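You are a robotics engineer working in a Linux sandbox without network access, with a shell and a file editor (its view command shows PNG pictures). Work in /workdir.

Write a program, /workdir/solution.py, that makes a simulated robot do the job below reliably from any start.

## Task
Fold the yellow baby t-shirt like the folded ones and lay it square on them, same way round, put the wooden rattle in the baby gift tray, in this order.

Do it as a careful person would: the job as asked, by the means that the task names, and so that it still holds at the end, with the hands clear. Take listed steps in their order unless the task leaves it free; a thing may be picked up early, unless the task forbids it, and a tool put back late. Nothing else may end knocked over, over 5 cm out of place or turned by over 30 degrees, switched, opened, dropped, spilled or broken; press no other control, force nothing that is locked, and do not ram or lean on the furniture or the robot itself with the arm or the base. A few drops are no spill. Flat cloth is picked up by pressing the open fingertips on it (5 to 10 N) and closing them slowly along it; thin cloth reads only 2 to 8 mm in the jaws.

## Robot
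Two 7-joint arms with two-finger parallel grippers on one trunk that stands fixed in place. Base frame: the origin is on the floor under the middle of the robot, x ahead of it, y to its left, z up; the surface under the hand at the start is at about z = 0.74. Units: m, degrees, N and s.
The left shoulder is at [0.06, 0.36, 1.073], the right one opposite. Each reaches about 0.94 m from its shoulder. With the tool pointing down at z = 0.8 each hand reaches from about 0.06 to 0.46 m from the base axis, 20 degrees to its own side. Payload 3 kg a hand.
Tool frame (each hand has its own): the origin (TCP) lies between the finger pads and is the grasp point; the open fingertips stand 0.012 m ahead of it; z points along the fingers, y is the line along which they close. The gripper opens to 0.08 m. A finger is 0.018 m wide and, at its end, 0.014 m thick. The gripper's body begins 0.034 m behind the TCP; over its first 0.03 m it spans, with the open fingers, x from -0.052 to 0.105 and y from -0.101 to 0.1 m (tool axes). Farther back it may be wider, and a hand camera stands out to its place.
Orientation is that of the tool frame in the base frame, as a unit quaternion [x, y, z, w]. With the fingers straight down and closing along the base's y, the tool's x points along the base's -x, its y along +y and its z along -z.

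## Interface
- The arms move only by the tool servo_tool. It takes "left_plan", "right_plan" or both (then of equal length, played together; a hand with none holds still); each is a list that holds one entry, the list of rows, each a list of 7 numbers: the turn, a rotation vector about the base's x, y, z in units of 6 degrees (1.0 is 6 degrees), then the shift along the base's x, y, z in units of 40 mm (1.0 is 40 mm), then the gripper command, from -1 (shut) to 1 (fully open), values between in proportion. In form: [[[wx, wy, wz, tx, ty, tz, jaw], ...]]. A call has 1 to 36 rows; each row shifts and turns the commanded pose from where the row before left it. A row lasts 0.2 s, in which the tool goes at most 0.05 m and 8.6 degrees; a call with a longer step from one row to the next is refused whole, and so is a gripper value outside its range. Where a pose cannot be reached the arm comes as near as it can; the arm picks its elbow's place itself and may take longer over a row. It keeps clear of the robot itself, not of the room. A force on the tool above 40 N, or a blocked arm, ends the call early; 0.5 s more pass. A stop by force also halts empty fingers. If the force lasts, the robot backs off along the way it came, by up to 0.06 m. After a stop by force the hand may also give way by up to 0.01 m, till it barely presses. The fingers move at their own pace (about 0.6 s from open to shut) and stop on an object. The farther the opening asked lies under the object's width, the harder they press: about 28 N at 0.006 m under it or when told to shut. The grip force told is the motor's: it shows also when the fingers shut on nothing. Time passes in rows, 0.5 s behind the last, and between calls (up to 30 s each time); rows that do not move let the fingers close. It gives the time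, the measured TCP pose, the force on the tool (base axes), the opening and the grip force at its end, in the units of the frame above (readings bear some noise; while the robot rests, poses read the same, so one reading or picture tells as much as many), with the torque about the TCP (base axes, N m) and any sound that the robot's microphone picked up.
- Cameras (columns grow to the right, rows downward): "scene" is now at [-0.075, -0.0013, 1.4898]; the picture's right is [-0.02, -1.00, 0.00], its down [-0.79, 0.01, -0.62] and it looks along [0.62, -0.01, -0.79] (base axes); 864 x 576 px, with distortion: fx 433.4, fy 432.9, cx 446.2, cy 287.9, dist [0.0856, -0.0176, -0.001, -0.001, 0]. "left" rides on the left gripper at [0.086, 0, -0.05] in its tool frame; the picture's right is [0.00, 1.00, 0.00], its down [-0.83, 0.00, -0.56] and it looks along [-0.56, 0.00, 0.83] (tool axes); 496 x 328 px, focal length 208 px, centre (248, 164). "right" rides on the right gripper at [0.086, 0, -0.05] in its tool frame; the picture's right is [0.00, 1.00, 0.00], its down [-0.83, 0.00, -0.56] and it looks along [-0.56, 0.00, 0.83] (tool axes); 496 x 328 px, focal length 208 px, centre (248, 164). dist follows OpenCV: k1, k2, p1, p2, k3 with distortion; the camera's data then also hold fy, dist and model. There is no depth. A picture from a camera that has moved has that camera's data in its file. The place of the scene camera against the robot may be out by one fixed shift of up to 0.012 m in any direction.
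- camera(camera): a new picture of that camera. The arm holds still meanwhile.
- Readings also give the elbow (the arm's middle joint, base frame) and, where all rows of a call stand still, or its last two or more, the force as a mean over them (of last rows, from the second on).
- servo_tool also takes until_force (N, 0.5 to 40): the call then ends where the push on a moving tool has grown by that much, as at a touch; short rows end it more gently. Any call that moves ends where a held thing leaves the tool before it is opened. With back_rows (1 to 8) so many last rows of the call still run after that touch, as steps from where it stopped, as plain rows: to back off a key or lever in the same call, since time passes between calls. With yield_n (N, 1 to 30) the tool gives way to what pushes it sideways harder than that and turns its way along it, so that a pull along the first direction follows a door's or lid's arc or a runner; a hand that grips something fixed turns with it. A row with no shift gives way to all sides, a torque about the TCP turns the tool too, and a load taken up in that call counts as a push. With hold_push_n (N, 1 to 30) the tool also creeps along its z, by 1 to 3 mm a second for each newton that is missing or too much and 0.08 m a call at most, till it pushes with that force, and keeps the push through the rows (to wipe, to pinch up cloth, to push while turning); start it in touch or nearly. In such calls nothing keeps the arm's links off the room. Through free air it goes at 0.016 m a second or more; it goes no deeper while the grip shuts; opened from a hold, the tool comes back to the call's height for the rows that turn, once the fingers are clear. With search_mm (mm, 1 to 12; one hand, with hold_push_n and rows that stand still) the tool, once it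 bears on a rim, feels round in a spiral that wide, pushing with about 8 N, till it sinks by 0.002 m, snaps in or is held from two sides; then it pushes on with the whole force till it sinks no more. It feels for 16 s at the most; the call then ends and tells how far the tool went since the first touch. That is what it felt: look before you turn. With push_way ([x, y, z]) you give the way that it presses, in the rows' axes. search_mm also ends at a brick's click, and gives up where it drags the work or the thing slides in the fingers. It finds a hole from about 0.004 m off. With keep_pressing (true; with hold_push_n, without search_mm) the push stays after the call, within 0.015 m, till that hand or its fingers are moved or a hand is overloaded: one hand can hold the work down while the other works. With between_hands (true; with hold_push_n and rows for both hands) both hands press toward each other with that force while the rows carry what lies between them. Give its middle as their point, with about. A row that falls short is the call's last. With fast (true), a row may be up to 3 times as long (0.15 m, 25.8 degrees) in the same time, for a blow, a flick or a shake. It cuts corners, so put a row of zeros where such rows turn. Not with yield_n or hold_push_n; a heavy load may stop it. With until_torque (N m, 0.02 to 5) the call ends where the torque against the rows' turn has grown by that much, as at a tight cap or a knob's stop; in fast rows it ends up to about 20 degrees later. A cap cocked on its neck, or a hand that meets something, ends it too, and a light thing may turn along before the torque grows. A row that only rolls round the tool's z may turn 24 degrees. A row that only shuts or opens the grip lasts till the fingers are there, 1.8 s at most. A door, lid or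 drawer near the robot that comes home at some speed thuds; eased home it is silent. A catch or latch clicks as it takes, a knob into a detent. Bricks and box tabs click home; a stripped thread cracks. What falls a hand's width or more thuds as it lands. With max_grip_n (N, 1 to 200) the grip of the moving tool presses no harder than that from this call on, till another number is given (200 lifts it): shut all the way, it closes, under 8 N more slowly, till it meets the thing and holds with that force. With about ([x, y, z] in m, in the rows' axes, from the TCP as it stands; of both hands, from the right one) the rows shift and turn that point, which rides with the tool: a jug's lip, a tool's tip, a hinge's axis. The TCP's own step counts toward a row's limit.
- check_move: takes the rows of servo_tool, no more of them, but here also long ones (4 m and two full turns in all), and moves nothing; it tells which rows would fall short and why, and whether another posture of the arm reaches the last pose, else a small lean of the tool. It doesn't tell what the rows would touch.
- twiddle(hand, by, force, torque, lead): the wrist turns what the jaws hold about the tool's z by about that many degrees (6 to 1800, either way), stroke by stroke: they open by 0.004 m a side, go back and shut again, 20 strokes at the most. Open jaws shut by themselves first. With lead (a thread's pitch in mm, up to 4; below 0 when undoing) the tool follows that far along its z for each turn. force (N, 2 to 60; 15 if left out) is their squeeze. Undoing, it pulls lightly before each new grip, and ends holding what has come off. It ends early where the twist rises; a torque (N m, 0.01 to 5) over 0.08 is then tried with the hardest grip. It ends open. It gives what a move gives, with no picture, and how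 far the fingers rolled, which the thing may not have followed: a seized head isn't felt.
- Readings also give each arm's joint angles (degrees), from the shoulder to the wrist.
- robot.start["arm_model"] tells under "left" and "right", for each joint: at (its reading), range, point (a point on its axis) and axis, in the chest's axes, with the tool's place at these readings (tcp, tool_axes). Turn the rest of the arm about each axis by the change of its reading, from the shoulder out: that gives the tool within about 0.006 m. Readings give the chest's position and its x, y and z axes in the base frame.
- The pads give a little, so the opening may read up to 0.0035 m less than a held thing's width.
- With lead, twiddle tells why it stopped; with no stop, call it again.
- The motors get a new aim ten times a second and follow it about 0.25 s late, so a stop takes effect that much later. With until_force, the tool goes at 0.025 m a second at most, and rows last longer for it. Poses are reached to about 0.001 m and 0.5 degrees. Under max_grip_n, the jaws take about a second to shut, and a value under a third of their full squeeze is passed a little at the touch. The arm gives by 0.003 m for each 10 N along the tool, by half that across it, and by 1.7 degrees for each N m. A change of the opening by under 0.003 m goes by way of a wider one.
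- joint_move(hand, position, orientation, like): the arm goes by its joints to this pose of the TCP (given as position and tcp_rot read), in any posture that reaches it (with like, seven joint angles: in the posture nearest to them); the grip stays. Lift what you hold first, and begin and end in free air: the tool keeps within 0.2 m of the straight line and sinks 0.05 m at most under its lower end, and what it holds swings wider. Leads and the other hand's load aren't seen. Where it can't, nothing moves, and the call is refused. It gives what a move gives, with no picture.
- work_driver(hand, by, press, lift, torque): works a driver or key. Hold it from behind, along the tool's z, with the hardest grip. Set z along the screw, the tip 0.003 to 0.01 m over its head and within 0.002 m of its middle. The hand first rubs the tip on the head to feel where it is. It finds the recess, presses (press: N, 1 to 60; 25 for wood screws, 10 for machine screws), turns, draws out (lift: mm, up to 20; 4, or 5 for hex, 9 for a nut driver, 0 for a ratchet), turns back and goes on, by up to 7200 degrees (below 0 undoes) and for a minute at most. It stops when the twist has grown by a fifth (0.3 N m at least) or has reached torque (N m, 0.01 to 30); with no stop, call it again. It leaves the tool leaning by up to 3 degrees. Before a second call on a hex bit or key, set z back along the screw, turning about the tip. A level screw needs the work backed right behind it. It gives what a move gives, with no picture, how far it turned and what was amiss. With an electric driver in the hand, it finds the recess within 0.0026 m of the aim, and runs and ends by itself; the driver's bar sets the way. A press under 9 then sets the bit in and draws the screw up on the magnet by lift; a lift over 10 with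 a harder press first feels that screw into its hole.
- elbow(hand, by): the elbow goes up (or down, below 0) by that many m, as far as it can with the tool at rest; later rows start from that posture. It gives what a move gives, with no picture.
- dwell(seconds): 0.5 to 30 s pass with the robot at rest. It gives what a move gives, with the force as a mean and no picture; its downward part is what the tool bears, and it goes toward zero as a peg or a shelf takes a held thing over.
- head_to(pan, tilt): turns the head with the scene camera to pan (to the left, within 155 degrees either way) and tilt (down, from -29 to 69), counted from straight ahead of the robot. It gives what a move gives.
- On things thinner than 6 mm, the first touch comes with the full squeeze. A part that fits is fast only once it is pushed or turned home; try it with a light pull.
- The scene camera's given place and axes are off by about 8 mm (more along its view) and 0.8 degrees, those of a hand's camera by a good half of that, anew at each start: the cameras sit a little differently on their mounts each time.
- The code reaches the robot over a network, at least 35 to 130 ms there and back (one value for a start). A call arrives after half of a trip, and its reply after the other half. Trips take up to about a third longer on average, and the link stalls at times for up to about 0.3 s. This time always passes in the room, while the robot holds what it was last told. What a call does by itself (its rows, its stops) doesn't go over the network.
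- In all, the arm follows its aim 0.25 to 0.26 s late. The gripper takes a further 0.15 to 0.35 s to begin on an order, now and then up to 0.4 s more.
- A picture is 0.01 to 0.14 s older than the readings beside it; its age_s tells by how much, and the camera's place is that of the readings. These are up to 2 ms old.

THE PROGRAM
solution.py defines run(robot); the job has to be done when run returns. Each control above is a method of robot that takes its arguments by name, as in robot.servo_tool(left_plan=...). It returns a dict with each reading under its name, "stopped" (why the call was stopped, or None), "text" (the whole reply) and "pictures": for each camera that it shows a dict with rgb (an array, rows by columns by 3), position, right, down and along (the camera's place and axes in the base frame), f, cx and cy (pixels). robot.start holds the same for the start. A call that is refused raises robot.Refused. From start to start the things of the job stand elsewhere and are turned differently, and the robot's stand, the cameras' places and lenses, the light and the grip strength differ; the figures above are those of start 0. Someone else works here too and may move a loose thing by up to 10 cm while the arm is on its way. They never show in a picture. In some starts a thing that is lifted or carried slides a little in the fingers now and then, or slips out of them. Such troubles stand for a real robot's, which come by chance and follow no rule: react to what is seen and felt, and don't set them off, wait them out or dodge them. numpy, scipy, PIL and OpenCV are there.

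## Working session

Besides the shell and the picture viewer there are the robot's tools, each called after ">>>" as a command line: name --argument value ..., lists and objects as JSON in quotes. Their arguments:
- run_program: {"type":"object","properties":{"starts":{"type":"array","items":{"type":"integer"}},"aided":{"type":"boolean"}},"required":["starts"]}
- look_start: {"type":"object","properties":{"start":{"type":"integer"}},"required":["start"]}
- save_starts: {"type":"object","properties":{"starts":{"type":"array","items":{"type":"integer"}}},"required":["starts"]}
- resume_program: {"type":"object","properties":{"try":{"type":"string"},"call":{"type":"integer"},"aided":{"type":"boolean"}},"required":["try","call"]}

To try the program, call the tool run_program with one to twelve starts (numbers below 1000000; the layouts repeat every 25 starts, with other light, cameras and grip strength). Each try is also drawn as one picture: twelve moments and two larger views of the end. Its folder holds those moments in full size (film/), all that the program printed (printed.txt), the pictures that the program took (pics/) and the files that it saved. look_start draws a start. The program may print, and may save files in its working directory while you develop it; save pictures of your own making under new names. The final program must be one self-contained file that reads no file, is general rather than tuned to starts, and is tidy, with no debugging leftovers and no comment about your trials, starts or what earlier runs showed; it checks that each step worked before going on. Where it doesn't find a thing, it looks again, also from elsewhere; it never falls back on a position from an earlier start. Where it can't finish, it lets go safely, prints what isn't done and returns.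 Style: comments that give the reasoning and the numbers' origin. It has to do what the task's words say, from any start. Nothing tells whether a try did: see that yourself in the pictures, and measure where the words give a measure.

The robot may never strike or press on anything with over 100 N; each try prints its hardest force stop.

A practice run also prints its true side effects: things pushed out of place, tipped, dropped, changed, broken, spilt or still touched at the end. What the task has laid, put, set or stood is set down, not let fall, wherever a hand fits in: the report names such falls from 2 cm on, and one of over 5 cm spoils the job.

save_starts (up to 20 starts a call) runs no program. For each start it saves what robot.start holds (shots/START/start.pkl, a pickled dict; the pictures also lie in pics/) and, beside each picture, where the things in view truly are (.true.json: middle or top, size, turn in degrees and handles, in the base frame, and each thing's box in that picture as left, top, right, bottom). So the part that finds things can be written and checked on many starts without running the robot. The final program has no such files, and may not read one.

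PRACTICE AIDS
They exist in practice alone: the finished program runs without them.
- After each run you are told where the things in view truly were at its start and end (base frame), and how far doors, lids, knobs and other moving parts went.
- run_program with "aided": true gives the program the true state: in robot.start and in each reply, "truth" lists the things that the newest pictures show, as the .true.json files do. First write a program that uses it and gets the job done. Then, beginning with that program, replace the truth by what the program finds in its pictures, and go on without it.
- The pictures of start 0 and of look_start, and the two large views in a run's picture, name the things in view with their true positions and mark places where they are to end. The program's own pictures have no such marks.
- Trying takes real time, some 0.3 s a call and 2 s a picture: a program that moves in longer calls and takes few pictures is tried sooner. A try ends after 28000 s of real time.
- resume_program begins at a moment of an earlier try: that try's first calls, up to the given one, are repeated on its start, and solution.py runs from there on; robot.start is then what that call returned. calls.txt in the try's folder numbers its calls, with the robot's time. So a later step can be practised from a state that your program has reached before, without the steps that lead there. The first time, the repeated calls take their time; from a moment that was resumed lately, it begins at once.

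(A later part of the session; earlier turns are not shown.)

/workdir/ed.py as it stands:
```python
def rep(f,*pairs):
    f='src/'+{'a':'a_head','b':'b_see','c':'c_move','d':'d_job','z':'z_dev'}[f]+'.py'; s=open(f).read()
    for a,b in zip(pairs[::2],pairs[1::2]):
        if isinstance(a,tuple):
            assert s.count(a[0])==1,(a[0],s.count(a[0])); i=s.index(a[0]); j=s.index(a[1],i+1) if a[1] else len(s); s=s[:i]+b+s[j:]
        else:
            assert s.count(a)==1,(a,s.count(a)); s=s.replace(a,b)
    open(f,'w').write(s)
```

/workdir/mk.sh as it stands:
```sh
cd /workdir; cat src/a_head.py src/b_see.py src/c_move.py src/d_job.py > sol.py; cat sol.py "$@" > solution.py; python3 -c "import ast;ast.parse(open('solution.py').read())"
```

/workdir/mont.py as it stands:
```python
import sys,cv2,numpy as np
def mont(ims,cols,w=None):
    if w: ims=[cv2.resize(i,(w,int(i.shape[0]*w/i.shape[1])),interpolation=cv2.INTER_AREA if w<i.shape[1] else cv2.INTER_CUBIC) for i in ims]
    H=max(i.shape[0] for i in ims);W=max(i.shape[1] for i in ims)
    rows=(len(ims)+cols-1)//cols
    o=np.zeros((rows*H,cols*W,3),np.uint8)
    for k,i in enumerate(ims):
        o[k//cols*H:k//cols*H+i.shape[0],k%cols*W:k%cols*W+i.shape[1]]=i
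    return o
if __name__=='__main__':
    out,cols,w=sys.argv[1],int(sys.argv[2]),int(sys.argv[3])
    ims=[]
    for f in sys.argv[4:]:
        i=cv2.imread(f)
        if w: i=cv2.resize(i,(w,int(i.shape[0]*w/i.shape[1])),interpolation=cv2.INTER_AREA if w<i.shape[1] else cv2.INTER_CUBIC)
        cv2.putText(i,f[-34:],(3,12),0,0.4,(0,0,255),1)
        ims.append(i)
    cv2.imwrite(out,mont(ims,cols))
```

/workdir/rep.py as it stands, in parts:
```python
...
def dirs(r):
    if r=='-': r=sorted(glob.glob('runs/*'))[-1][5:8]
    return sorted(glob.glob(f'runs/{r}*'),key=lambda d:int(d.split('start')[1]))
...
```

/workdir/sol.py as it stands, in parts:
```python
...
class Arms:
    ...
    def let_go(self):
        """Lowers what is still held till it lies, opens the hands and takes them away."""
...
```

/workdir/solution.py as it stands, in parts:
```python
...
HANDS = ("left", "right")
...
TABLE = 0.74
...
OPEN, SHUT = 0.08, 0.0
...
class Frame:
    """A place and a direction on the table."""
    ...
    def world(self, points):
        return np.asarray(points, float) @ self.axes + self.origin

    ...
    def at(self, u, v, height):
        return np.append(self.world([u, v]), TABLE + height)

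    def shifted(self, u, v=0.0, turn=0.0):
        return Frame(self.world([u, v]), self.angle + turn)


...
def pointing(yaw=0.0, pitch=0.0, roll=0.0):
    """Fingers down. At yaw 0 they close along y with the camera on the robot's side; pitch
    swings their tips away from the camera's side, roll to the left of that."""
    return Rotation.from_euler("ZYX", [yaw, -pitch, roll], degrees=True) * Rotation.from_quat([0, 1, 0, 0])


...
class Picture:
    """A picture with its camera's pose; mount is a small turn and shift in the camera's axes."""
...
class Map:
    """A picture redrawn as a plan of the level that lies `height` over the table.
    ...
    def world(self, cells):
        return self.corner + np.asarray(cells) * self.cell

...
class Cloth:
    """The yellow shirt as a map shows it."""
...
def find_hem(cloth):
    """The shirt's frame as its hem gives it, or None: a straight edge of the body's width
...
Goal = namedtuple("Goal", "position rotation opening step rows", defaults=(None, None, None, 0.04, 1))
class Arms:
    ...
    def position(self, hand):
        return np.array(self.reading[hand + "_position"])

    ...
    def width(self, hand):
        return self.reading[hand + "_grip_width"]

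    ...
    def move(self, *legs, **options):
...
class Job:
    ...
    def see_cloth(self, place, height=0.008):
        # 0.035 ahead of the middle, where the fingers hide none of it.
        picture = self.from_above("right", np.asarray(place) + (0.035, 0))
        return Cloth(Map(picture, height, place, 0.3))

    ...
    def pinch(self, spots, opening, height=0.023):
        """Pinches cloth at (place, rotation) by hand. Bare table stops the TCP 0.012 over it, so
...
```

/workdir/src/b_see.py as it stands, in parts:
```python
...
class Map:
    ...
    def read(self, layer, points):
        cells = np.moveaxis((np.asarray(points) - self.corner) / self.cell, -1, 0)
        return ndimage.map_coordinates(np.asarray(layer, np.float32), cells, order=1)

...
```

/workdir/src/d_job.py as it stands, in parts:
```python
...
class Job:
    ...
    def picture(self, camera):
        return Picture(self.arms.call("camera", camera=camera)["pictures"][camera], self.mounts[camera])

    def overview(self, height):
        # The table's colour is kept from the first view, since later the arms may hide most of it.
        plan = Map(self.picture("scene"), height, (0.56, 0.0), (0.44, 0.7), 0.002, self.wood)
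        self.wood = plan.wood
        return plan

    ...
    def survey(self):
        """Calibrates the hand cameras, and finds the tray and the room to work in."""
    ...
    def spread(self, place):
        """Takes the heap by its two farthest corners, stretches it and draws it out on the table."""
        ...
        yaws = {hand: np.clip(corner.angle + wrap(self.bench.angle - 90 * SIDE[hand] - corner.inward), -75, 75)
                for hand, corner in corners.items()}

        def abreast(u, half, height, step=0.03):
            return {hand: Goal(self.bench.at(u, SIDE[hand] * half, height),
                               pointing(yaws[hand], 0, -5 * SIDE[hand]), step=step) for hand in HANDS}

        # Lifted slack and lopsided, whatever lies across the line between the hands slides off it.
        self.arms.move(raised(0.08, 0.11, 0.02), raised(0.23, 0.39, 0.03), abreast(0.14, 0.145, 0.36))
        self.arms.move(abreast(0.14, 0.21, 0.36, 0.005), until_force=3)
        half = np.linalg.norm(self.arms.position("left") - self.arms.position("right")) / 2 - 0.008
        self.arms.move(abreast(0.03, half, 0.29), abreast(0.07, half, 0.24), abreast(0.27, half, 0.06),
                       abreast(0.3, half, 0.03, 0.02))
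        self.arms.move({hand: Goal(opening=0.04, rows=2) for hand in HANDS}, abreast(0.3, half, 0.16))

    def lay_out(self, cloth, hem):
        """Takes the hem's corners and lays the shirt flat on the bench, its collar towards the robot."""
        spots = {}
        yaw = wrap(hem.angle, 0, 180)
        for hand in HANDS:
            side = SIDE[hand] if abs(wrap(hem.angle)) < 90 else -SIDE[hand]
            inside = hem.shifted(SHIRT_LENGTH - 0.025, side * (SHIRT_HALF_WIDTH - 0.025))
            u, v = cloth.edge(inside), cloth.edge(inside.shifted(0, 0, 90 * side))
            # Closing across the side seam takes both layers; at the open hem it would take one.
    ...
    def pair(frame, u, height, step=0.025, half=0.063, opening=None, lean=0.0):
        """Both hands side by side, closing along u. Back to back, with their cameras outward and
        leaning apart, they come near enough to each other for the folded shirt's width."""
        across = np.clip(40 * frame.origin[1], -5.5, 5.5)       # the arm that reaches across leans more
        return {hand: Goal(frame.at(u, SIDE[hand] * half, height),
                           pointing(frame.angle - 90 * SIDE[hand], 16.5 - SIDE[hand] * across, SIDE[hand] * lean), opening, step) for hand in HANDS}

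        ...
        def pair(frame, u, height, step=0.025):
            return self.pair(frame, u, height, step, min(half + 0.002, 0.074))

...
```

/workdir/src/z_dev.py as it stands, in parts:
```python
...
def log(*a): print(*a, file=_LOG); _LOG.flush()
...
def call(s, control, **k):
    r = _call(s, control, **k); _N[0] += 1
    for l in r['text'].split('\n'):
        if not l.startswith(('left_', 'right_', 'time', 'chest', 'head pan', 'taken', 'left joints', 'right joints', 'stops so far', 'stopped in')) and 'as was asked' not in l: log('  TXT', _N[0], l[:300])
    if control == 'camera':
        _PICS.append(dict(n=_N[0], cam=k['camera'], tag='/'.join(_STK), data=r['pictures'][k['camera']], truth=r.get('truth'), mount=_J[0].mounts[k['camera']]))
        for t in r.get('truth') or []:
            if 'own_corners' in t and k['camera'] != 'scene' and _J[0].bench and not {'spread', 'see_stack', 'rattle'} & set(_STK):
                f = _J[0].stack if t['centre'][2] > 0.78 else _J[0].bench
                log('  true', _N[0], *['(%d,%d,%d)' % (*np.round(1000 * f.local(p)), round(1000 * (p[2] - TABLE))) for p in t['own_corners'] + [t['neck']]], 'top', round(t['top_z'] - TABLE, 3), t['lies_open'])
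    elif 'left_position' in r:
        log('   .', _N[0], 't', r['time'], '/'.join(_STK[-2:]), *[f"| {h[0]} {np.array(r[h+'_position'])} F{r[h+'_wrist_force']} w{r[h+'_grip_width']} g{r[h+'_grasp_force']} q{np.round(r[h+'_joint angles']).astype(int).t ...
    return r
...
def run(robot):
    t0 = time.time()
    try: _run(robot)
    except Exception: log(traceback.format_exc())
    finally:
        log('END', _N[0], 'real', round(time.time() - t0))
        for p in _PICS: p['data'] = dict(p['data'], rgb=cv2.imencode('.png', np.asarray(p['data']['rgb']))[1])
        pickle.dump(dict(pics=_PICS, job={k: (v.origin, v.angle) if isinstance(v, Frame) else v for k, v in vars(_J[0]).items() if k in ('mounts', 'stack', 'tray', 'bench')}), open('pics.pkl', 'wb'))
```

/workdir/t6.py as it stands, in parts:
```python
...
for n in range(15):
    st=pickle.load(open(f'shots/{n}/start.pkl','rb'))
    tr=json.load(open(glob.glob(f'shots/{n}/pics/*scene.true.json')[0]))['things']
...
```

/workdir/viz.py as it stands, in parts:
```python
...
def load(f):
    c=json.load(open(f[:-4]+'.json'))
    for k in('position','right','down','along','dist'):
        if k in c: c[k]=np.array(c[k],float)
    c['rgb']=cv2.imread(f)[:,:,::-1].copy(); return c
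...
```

View /workdir/v/c.jpg

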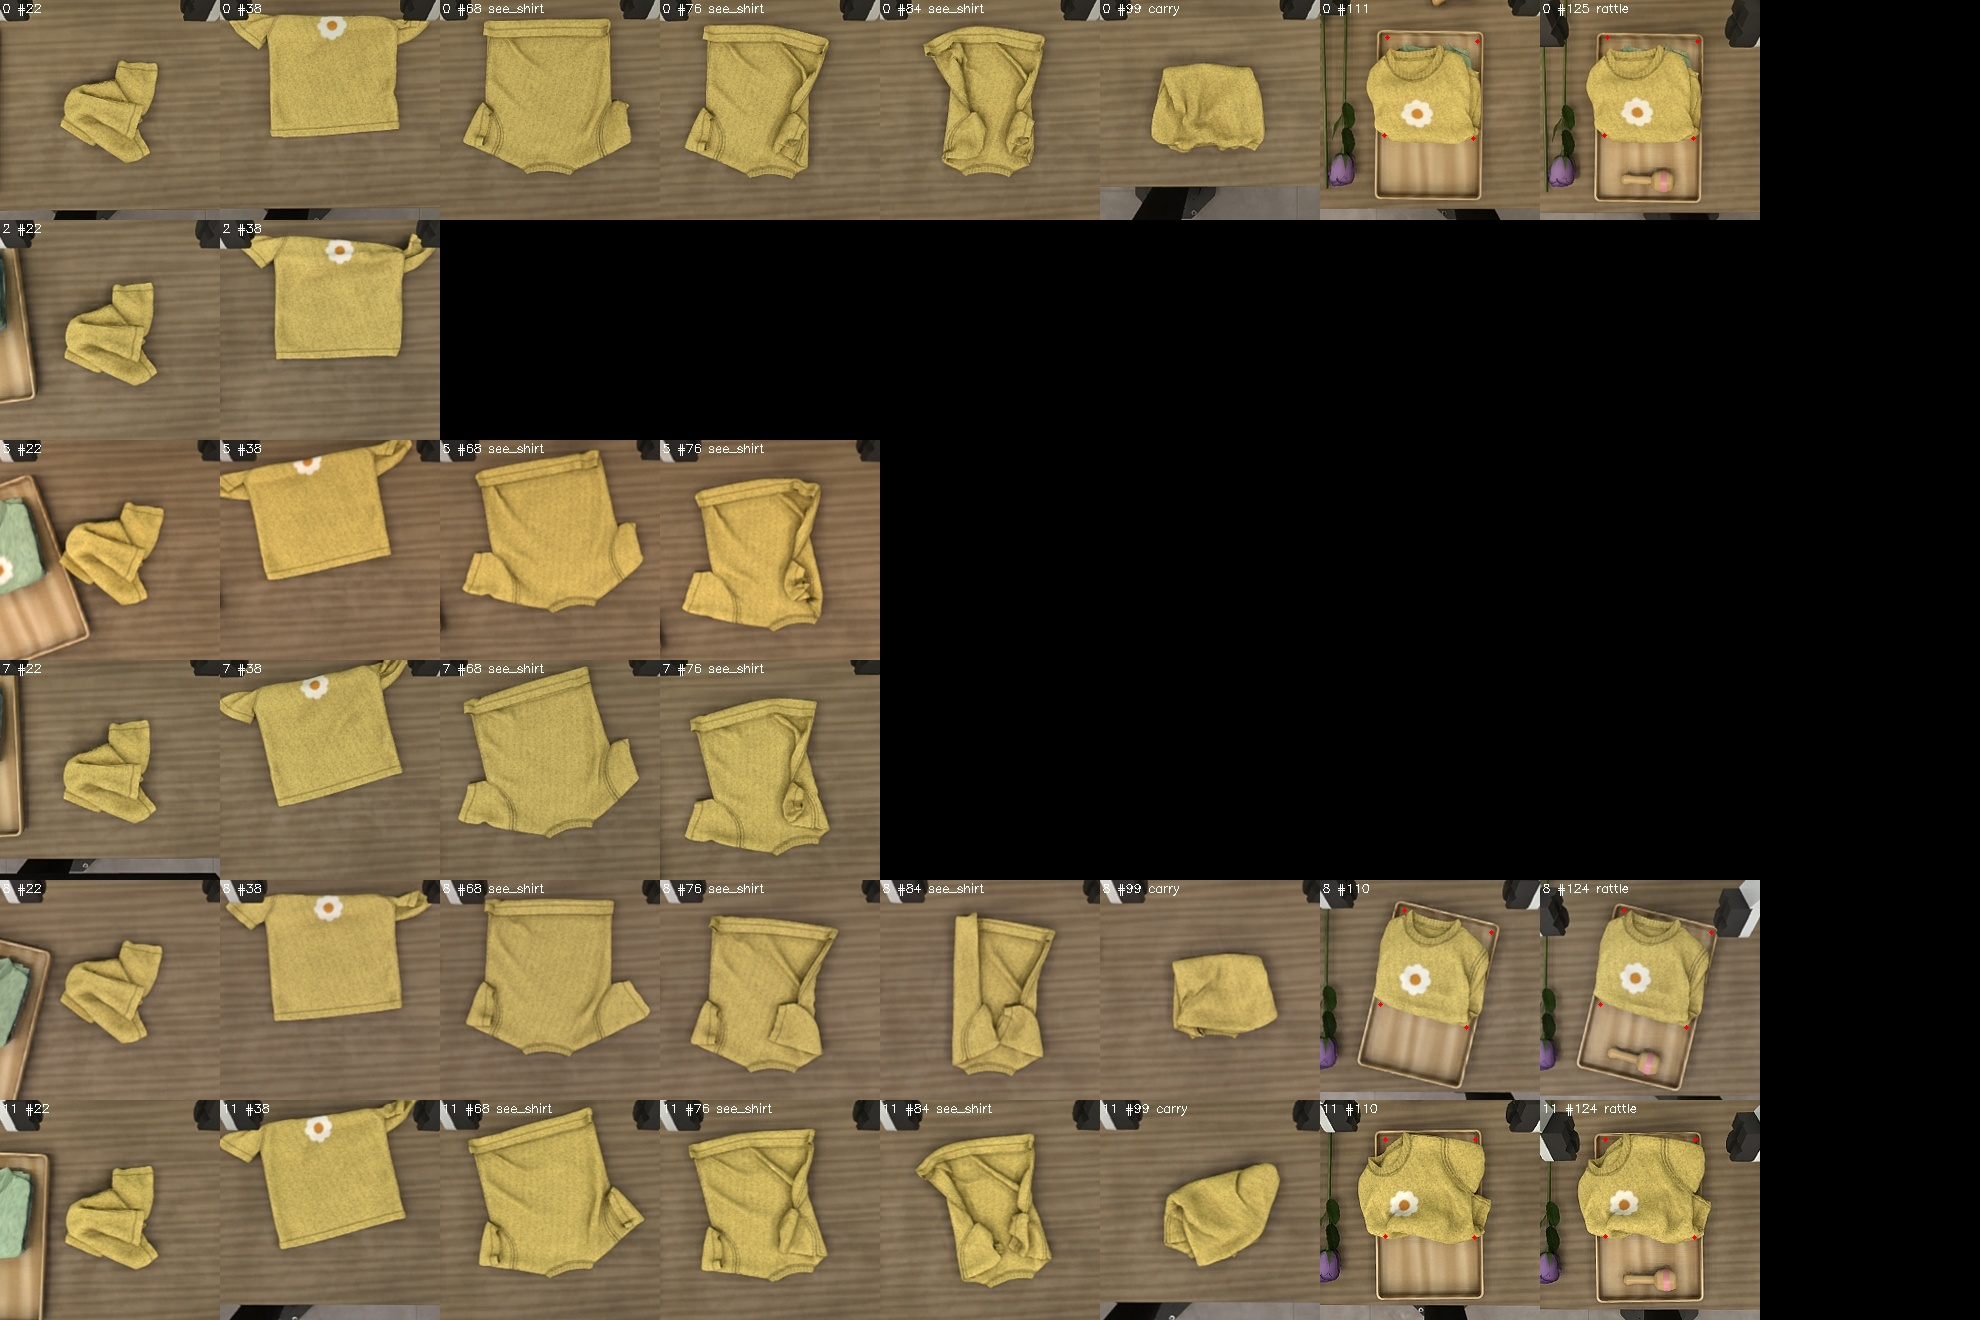

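```bash
cd /workdir; grep -E '^   \. (79|8[0-4]) ' runs/026_start7/log.txt | cut -c1-160;  grep -E '^   \. (80) ' runs/026_start5/log.txt | cut -c1-160; grep -E '^   \. (43) ' runs/026_start2/log.txt | cut -c1-260
cat > res.py <<'E'
# usage: res.py runs,csv exp.py  -> solution.py that resumes at any camera call of those runs
import sys,os
from rep import *
S=[]
for r in sys.argv[1].split(','):
  for d in dirs(r):
    D=pickle.load(open(d+'/pics.pkl','rb')); j=D['job']
    st=dict(start=int(d.split('start')[1]),mounts={k:v.tolist() for k,v in j['mounts'].items()},**{k:(j[k][0].tolist(),j[k][1]) for k in ('stack','tray','bench')})
    st['keys']=[(p['n'],np.round(cv2.imdecode(p['data']['rgb'],1).mean((0,1)),3).tolist()) for p in D['pics']]
    S.append(st)
open('_res.py','w').write('\n_STATES=%r\n'%S+'''
def _run(robot):
    job = Job(robot); cam, data = list(robot.start['pictures'].items())[0]; m = np.asarray(data['rgb']).mean((0, 1))
    _, n, k = min((np.abs(m - key).sum(), n, k) for k, st in enumerate(_STATES) for n, key in st['keys']); st = _STATES[k]; _N[0] = n
    job.mounts = {k: np.array(v) for k, v in st['mounts'].items()}
    for k in ('stack', 'tray', 'bench'): setattr(job, k, Frame(*st[k]))
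    for h in HANDS: job.arms.opening[h] = SHUT if job.arms.width(h) < 0.012 else job.arms.width(h) if job.arms.width(h) < 0.07 else OPEN
    exp(job, Picture(data, job.mounts[cam]), st['start'])
''')
os.system('bash mk.sh src/z_dev.py _res.py '+sys.argv[2])
E
cat > x1.py <<'E'
def exp(job, P, start):
    A=job.arms; place=job.bench.world([0.13,0]); cloth=Cloth(Map(P,0.008,place,0.3)); f=find_hem(cloth)
    fold=0.2-cloth.edge(f.shifted(0.2,0,180),0.1); log('fold',fold)
    g=lambda u,h,o=None,step=0.015,yaw=0,roll=0,v=0:{'right':Goal(f.at(u,v,h),pointing(f.angle+yaw,-5 if yaw==0 else 0,roll),o,step)}
    edge=2*fold-0.01
    if start in (2,):
        A.move(g(edge-0.015,0.1,0.08,0.04),g(edge-0.015,0.028))
        A.move({'right':Goal(rows=4)},hold_push_n=2); h=A.position('right')[2]-TABLE; log('h',h)
        A.move(g(-0.02,h),hold_push_n=2)
    else:
        job.pinch({'right':(f.world([edge-0.03,0]),pointing(f.angle+90,0,0))},0.024,0.026)
        A.move(g(edge-0.04,0.05,yaw=90),g(fold,0.07,yaw=90),g(0.03,0.05,yaw=90),g(0.015,0.025,yaw=90))
        A.move({'right':Goal(opening=0.02,rows=2)},g(-0.02,0.022,yaw=90))
    job.see_cloth(f.world([0.17,0]))
E
python3 res.py 025 x1.py
```

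```text
   . 79 t 147.8 fold_side/pinch | r [ 0.445 -0.144  0.764] F[0.1, 1.2, 0.0] w0.0299 g0.0 q[68, 28, -30, 142, 50, 18, 6]
   . 80 t 152.0 fold_side/pinch | r [ 0.445 -0.144  0.755] F[-2.3, -0.4, 7.1] w0.0001 g23.4 q[67, 30, -29, 142, 51, 18, 5]
   . 81 t 154.5  | l [0.45  0.5   1.043] F[0.6, 0.4, -0.1] w0.0797 g0.1 q[-47, -24, 26, 145, 12, 57, -30] | r [ 0.445 -0.144  0.755] F[-0.9, 0.4, 1.6] w0.0298 g
   . 82 t 156.6  | r [ 0.445 -0.145  0.898] F[-0.4, -0.8, 0.6] w0.0298 g0.1 q[94, 0, -65, 149, -1, 31, 43]
   . 83 t 159.3  | r [ 0.449 -0.499  1.038] F[-0.2, 0.5, -1.0] w0.0795 g0.0 q[49, -47, -62, 143, -43, 70, 14]
   . 84 t 162.4 
   . 80 t 160.4 fold_side/pinch | r [ 0.465 -0.108  0.755] F[-1.3, 0.9, 7.5] w0.0004 g20.2 q[70, 34, -31, 136, 49, 22, 14]
   . 43 t 72.8 lay_out/pinch | l [0.448 0.021 0.755] F[-1.8, 1.4, 11.7] w0.0 g24.4 q[10, 35, 26, 130, -21, 22, 54] | r [ 0.455 -0.209  0.755] F[-0.6, -0.2, 7.6] w0.0038 g19.1 q[16, 23, 5, 146, 15, 15, 4]
```

>>> resume_program --try "025_start2" --call 38

```text
start 2: the program ran to its end; ended at 68 s after 4 calls; force stops 0; side effects: bg tee is still touched; picture: runs/027_start2/film.png
truly, at the start (base frame, m): yellow baby t-shirt middle [0.453, 0.011, 0.761], its own corners (two of the hem, then the upper outer ends) [[0.389, -0.066, 0.742], [0.44, -0.053, 0.761], [0.544, -0.071, 0.743], [0.418, 0.105, 0.741]], the middle of its top edge [0.539, -0.02, 0.748], 26% lying open; wooden rattle middle [0.784, 0.337, 0.76], turned -87.0 degrees; tray top [0.482, 0.29, 0.745], turned -82.0 degrees; long lavender rose middle [0.646, 0.518, 0.754], turned 180.0 degrees; folded baby t-shirt middle [0.536, 0.296, 0.775], turned -81.0 degrees; long lavender rose middle [0.646, 0.607, 0.754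], turned 180.0 degrees; folded baby t-shirt middle [0.538, 0.302, 0.755], turned -82.0 degrees; baby gift tray middle [0.482, 0.29, 0.751], turned -82.0 degrees; short lavender rose middle [0.524, 0.562, 0.754], turned 0.0 degrees; short lavender rose middle [0.524, 0.652, 0.754], turned 0.0 degrees; short lavender rose middle [0.524, 0.712, 0.754], turned 0.0 degrees
truly, at the end (base frame, m): yellow baby t-shirt middle [0.438, -0.103, 0.747], its own corners (two of the hem, then the upper outer ends) [[0.591, 0.023, 0.748], [0.574, -0.228, 0.742], [0.396, -0.281, 0.752], [0.405, 0.093, 0.741]], the middle of its top edge [0.449, -0.109, 0.748], 66% lying open; wooden rattle middle [0.784, 0.337, 0.76], turned -87.0 degrees; tray top [0.482, 0.29, 0.745], turned -82.0 degrees; handle peg middle [0.515, -0.381, 0.771], turned -90.0 degrees; peg block middle [0.515, -0.405, 0.757], turned -90.0 degrees; short divider middle [0.625, -0.405, 0.768], turned 0.0 degrees; handle peg middle [0.515, -0.429, 0.771], turned -90.0 degrees; long lavender rose middle [0.646, 0.518, 0.754], turned 180.0 degrees; long divider middle [0.7, -0.369, 0.768], turned 0.0 degrees; long lavender rose middle [0.646, 0.607, 0.754], turned 180.0 degrees; divider stand middle [0.7, -0.405, 0.749], turned 0.0 degrees; short lavender rose middle [0.524, 0.562, 0.754], turned 0.0 degrees; folded baby t-shirt middle [0.536, 0.296, 0.775], turned -81.0 degrees; short divider middle [0.7, -0.441, 0.768], turned 0.0 degrees; folded baby t-shirt middle [0.538, 0.302, 0.755], turned -82.0 degrees; short lavender rose middle [0.524, 0.652, 0.754], turned 0.0 degrees
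```

>>> resume_program --try "025_start5" --call 38

```text
start 5: the program ran to its end; ended at 78 s after 5 calls; force stops 0; side effects: bg tee is still touched; picture: runs/028_start5/film.png
truly, at the start (base frame, m): yellow baby t-shirt middle [0.516, -0.098, 0.762], its own corners (two of the hem, then the upper outer ends) [[0.433, -0.16, 0.742], [0.488, -0.157, 0.76], [0.585, -0.201, 0.743], [0.505, 0.001, 0.755]], the middle of its top edge [0.591, -0.153, 0.749], 26% lying open; wooden rattle middle [0.8, 0.051, 0.76], turned 61.0 degrees; tray top [0.47, 0.103, 0.745], turned -70.0 degrees; folded baby t-shirt middle [0.522, 0.121, 0.775], turned -69.0 degrees; short lavender rose middle [0.524, 0.362, 0.754], turned 0.0 degrees; folded baby t-shirt middle [0.522, 0.127, 0.755], turned -70.0 degrees; long lavender rose middle [0.646, 0.318, 0.754], turned 180.0 degrees; handle peg middle [0.515, -0.581, 0.771], turned -90.0 degrees; baby gift tray middle [0.47, 0.103, 0.751], turned -70.0 degrees; long lavender rose middle [0.646, 0.407, 0.754], turned 180.0 degrees; short lavender rose middle [0.524, 0.452, 0.754], turned 0.0 degrees; short divider middle [0.625, -0.605, 0.768], turned 0.0 degrees; peg block middle [0.515, -0.605, 0.757], turned -90.0 degrees; handle peg middle [0.515, -0.629, 0.771], turned -90.0 degrees; long divider middle [0.7, -0.569, 0.768], turned 0.0 degrees; short lavender rose middle [0.525, 0.512, 0.754], turned 0.0 degrees
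truly, at the end (base frame, m): yellow baby t-shirt middle [0.402, -0.293, 0.747], its own corners (two of the hem, then the upper outer ends) [[0.542, -0.134, 0.75], [0.577, -0.382, 0.743], [0.386, -0.491, 0.75], [0.351, -0.133, 0.765]], the middle of its top edge [0.344, -0.321, 0.767], 76% lying open; wooden rattle middle [0.8, 0.051, 0.76], turned 61.0 degrees; tray top [0.47, 0.104, 0.745], turned -70.0 degrees; eight-sided vase middle [0.5, 0.69, 0.84], turned -68.0 degrees; long lavender rose middle [0.646, 0.407, 0.754], turned 180.0 degrees; short lavender rose middle [0.525, 0.512, 0.754], turned 0.0 degrees; short lavender rose middle [0.524, 0.452, 0.754], turned 0.0 degrees; short lavender rose middle [0.525, 0.572, 0.754], turned 0.0 degrees; long lavender rose middle [0.646, 0.318, 0.754], turned 180.0 degrees; stem grid middle [0.342, 0.69, 0.774], turned -68.0 degrees; short lavender rose middle [0.524, 0.362, 0.754], turned 0.0 degrees; peg block middle [0.515, -0.605, 0.757], turned -90.0 degrees; bow collar middle [0.68, 0.69, 0.755], turned 90.0 degrees
```

```bash
cd /workdir; cut -c1-150 runs/02[78]*/log.txt; python3 rep.py '02[78]' 330; python3 -c "
import cv2,numpy as np
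a=cv2.imread('v/c.jpg'); cv2.imwrite('v/c.jpg',np.hstack([a[k:k+330,:330] for k in range(0,len(a),330)]))"
```

```text
fold 0.11100000000000002
   . 77 t 63.5 pinch | r [ 0.511 -0.148  0.867] F[0.2, 0.5, 0.1] w0.0238 g0.1 q[29, 12, -3, 138, 1, 30, 114]
   . 78 t 64.9 pinch | r [ 0.511 -0.15   0.777] F[-1.1, 1.3, -0.4] w0.0238 g0.0 q[35, 26, -8, 136, 11, 19, 107]
   . 79 t 65.8 pinch | r [ 0.51  -0.15   0.767] F[-1.2, 0.4, 0.3] w0.0238 g0.0 q[36, 28, -9, 136, 13, 18, 105]
   . 80 t 68.2 pinch | r [ 0.51  -0.149  0.755] F[-1.0, -1.1, 7.7] w0.0001 g11.6 q[35, 30, -8, 135, 14, 16, 104]
TROUBLE 80 pinch the fingers have not caught the cloth
  pinched 80 ('r', 0.7548, 0.0001, 11.6)
Traceback (most recent call last):
  File "solution.py", line 905, in run
    try: _run(robot)
         ~~~~^^^^^^^
  File "solution.py", line 920, in _run
    exp(job, Picture(data, job.mounts[cam]), st['start'])
    ~~~^^^^^^^^^^^^^^^^^^^^^^^^^^^^^^^^^^^^^^^^^^^^^^^^^^
  File "solution.py", line 931, in exp
    job.pinch({'right':(f.world([edge-0.03,0]),pointing(f.angle+90,0,0))},0.024,0.026)
    ~~~~~~~~~^^^^^^^^^^^^^^^^^^^^^^^^^^^^^^^^^^^^^^^^^^^^^^^^^^^^^^^^^^^^^^^^^^^^^^^^^
  File "solution.py", line 892, in g
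    r = f(s, *a, **k)
  File "solution.py", line 642, in pinch
    raise Trouble("the fingers have not caught the cloth")
<run_path>.Trouble: the fingers have not caught the cloth

END 80 real 13
fold 0.11900000000000001
   . 114 t 66.4 pinch | r [ 0.425 -0.281  0.866] F[0.5, -0.3, 0.4] w0.0237 g0.0 q[7, -4, 6, 161, 0, 24, -87]
   . 115 t 67.8 pinch | r [ 0.426 -0.282  0.779] F[0.5, -0.8, -0.6] w0.0237 g0.1 q[8, 15, 3, 159, -5, 6, -83]
   . 116 t 68.6 pinch | r [ 0.424 -0.281  0.765] F[-0.1, 0.0, 0.2] w0.0237 g0.1 q[9, 18, 2, 158, -6, 4, -82]
   . 117 t 72.1 pinch | r [ 0.424 -0.281  0.756] F[-1.5, -0.5, 8.4] w0.0016 g17.4 q[10, 20, 1, 158, -6, 3, -82]
  pinched 117 ('r', 0.7561, 0.0016, 17.4)
  TXT 118 right hand out of reach, approached as far as the arm can: row 14 (row 14: joint 4 at its end (1 is at the shoulder); short by 0.007 m and 0
   . 118 t 77.7  | r [ 0.279 -0.304  0.789] F[0.6, -0.5, -1.0] w0.0015 g17.1 q[103, 13, -62, 174, 90, 11, -147]
TROUBLE 118  the right hand has not got to its goal
Traceback (most recent call last):
  File "solution.py", line 905, in run
    try: _run(robot)
         ~~~~^^^^^^^
  File "solution.py", line 920, in _run
    exp(job, Picture(data, job.mounts[cam]), st['start'])
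    ~~~^^^^^^^^^^^^^^^^^^^^^^^^^^^^^^^^^^^^^^^^^^^^^^^^^^
  File "solution.py", line 932, in exp
    A.move(g(edge-0.04,0.05,yaw=90),g(fold,0.07,yaw=90),g(0.03,0.05,yaw=90),g(0.015,0.025,yaw=90))
    ~~~~~~^^^^^^^^^^^^^^^^^^^^^^^^^^^^^^^^^^^^^^^^^^^^^^^^^^^^^^^^^^^^^^^^^^^^^^^^^^^^^^^^^^^^^^^^
  File "solution.py", line 518, in move
    raise Trouble(f"the {hand} hand has not got to its goal")
<run_path>.Trouble: the right hand has not got to its goal

END 118 real 52Traceback (most recent call last):
  File "/workdir/rep.py", line 36, in <module>
    cv2.imwrite('v/c.jpg',np.vstack(rows))
                          ~~~~~~~~~^^^^^^
    return _nx.concatenate(arrs, 0, dtype=dtype, casting=casting)
           ~~~~~~~~~~~~~~~^^^^^^^^^^^^^^^^^^^^^^^^^^^^^^^^^^^^^^^
ValueError: need at least one array to concatenate
[ WARN:0@0.012] global loadsave.cpp:275 findDecoder imread_('v/c.jpg'): can't open/read file: check file path/integrity
Traceback (most recent call last):
  File "<string>", line 3, in <module>
    a=cv2.imread('v/c.jpg'); cv2.imwrite('v/c.jpg',np.hstack([a[k:k+330,:330] for k in range(0,len(a),330)]))
                                                                                               ~~~^^^
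TypeError: object of type 'NoneType' has no len()
```

View /workdir/v/c.jpg

```text
The path /workdir/v/c.jpg does not exist. Please provide a valid path.
```

```bash
cd /workdir; python3 - <<'E'
from ed import rep
import pickle
rep('d','abreast(0.14, 0.145, 0.36))','abreast(0.24, 0.145, 0.36))','abreast(0.14, 0.21, 0.36, 0.005)','abreast(0.24, 0.21, 0.36, 0.005)',
('        self.arms.move(abreast(0.03, half, 0.29)','    def lay_out'),
'''        self.arms.move(abreast(0.37, half, 0.29), abreast(0.33, half, 0.24), abreast(0.13, half, 0.06),
                       abreast(0.1, half, 0.03, 0.02))
        self.picture("scene")
        self.arms.move({hand: Goal(opening=0.04, rows=2) for hand in HANDS}, abreast(0.1, half, 0.16))

''')
T={n:pickle.load(open(f'shots/{n}/start.pkl','rb')) for n in range(15)}
T={n:list(s['left_position'])+list(s['right_position']) for n,s in T.items()}
open('src/z_dev.py','a').write('''
_POS = %r
def which_start(robot):
    p = np.append(robot.start['left_position'], robot.start['right_position'])
    return min(_POS, key=lambda n: np.abs(p - _POS[n]).sum())
'''%T)
rep('z',"log(traceback.format_exc())","log(*traceback.format_exc().strip().split('\\n')[-4:])")
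s=open('res.py').read().replace("np.round(cv2.imdecode(p['data']['rgb'],1).mean((0,1)),3).tolist()","np.round(np.append(p['data']['position'],p['data']['along']),5).tolist()").replace("np.asarray(data['rgb']).mean((0, 1))","np.append(data['position'], data['along'])")
open('res.py','w').write(s)
E
cat > x2.py <<'E'
def _run(robot):
    start=which_start(robot); job=Job(robot); A=job.arms; job.survey(); log('start',start)
    job.spread(job.see_cloth(Cloth(job.overview(0.01)).middle).middle)
    cloth=job.see_cloth(job.bench.world([0.17,0])); f=find_hem(cloth)
    fold=0.2-cloth.edge(f.shifted(0.2,0,180),0.1); log('fold',fold,f)
    g=lambda u,h,o=None,step=0.015,yaw=0,roll=0,v=0:{'right':Goal(f.at(u,v,h),pointing(f.angle+yaw,-8 if yaw==0 else 0,roll),o,step)}
    edge=2*fold-0.035
    try:
      if start in (0,2):
        if start==2:
            p=lambda h:{'left':Goal(f.at(0.32,0.02,h),pointing(f.angle-90,20,-25),0.0)}
            A.move(g(edge-0.05,0.1,0.08,0.04)); A.move(p(0.15),p(0.03)); A.move({'left':Goal(rows=4)},hold_push_n=5,keep_pressing=True)
        A.move(g(edge-0.015,0.1,0.08,0.04),g(edge-0.015,0.028))
        A.move({'right':Goal(rows=4)},hold_push_n=2); h=A.position('right')[2]-TABLE; log('h',h)
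        A.move(g(0.0,h),hold_push_n=2)
      elif start in (5,7):
        job.pinch({'right':(f.world([edge-(0.04 if start==5 else 0.025),0]),pointing(f.angle+90,0,8))},0.04,0.026)
        A.move(g(edge-0.04,0.05,yaw=90,roll=8),g(fold,0.08,yaw=90,roll=8),g(0.04,0.06,yaw=90,roll=8),g(0.025,0.025,yaw=90,roll=8))
        A.move({'right':Goal(opening=0.02,rows=2)},g(-0.01,0.022,yaw=90,roll=8))
      else:
        half=0.075 if start==8 else 0.1; e=edge-(0.025 if start==8 else 0.04)
        pr=lambda u,h,o=None:job.pair(f,u,h,0.02,half,o)
        job.pinch({h:(q.position[:2],q.rotation) for h,q in pr(e-0.016,0).items()},0.04,0.026)
        A.move(pr(e-0.03,0.05),pr(fold-0.01,0.065),pr(0.05,0.05),pr(0.035,0.025))
        A.move({h:Goal(opening=0.02,rows=2) for h in HANDS},pr(0.005,0.022),job.pair(f,0.01,0.16,0.04,0.12))
    except Trouble: A.let_go()
    cloth=job.see_cloth(f.world([0.17,0])); f=find_hem(cloth) or f
    o,bite,to,mg={0:(0.03,0.006,0.001,200),2:(0.03,0.006,0,7),5:(0.04,0.008,0.001,200),7:(0.04,0.008,0,20),8:(0.03,0.006,0,20),11:(0.036,0.014,0,7)}[start]
    _STK.append('study')
    for v in (-0.105,0.105,-0.035,0.035,-0.07,0.07,0):
        cloth=job.see_cloth(f.world([0.25,0]))
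        u=0.28+cloth.edge(f.shifted(0.28,v))-bite; q=lambda du,h,o=None,step=0.03:g(u+du,h,o,step,90,0,v)
        A.move(q(0,0.1,o,0.04),q(0,0.035)); A.move(q(0,0.023)); still={'right':Goal(rows=2)}; t=A.reading['time']
        A.move(still,{'right':Goal(opening=to+1e-9)},still,hold_push_n=8,max_grip_n=mg); a=(A.position('right')[2],A.width('right'),A.reading['right_grasp_force'],round(A.reading['time']-t,1))
        try: A.move(q(-0.015,0.05))
        except Trouble: pass
        _STK.append('held'); job.picture('right'); log('P',v,*a,A.width('right'),A.reading['right_grasp_force'])
        A.move(q(-0.012,0.022),{'right':Goal(opening=0.02,rows=2)},q(0.02,0.019,step=0.012),q(0.02,0.08,0.08)); job.picture('right'); _STK.pop()
E
bash mk.sh src/z_dev.py x2.py
```

```text
(no output)
```

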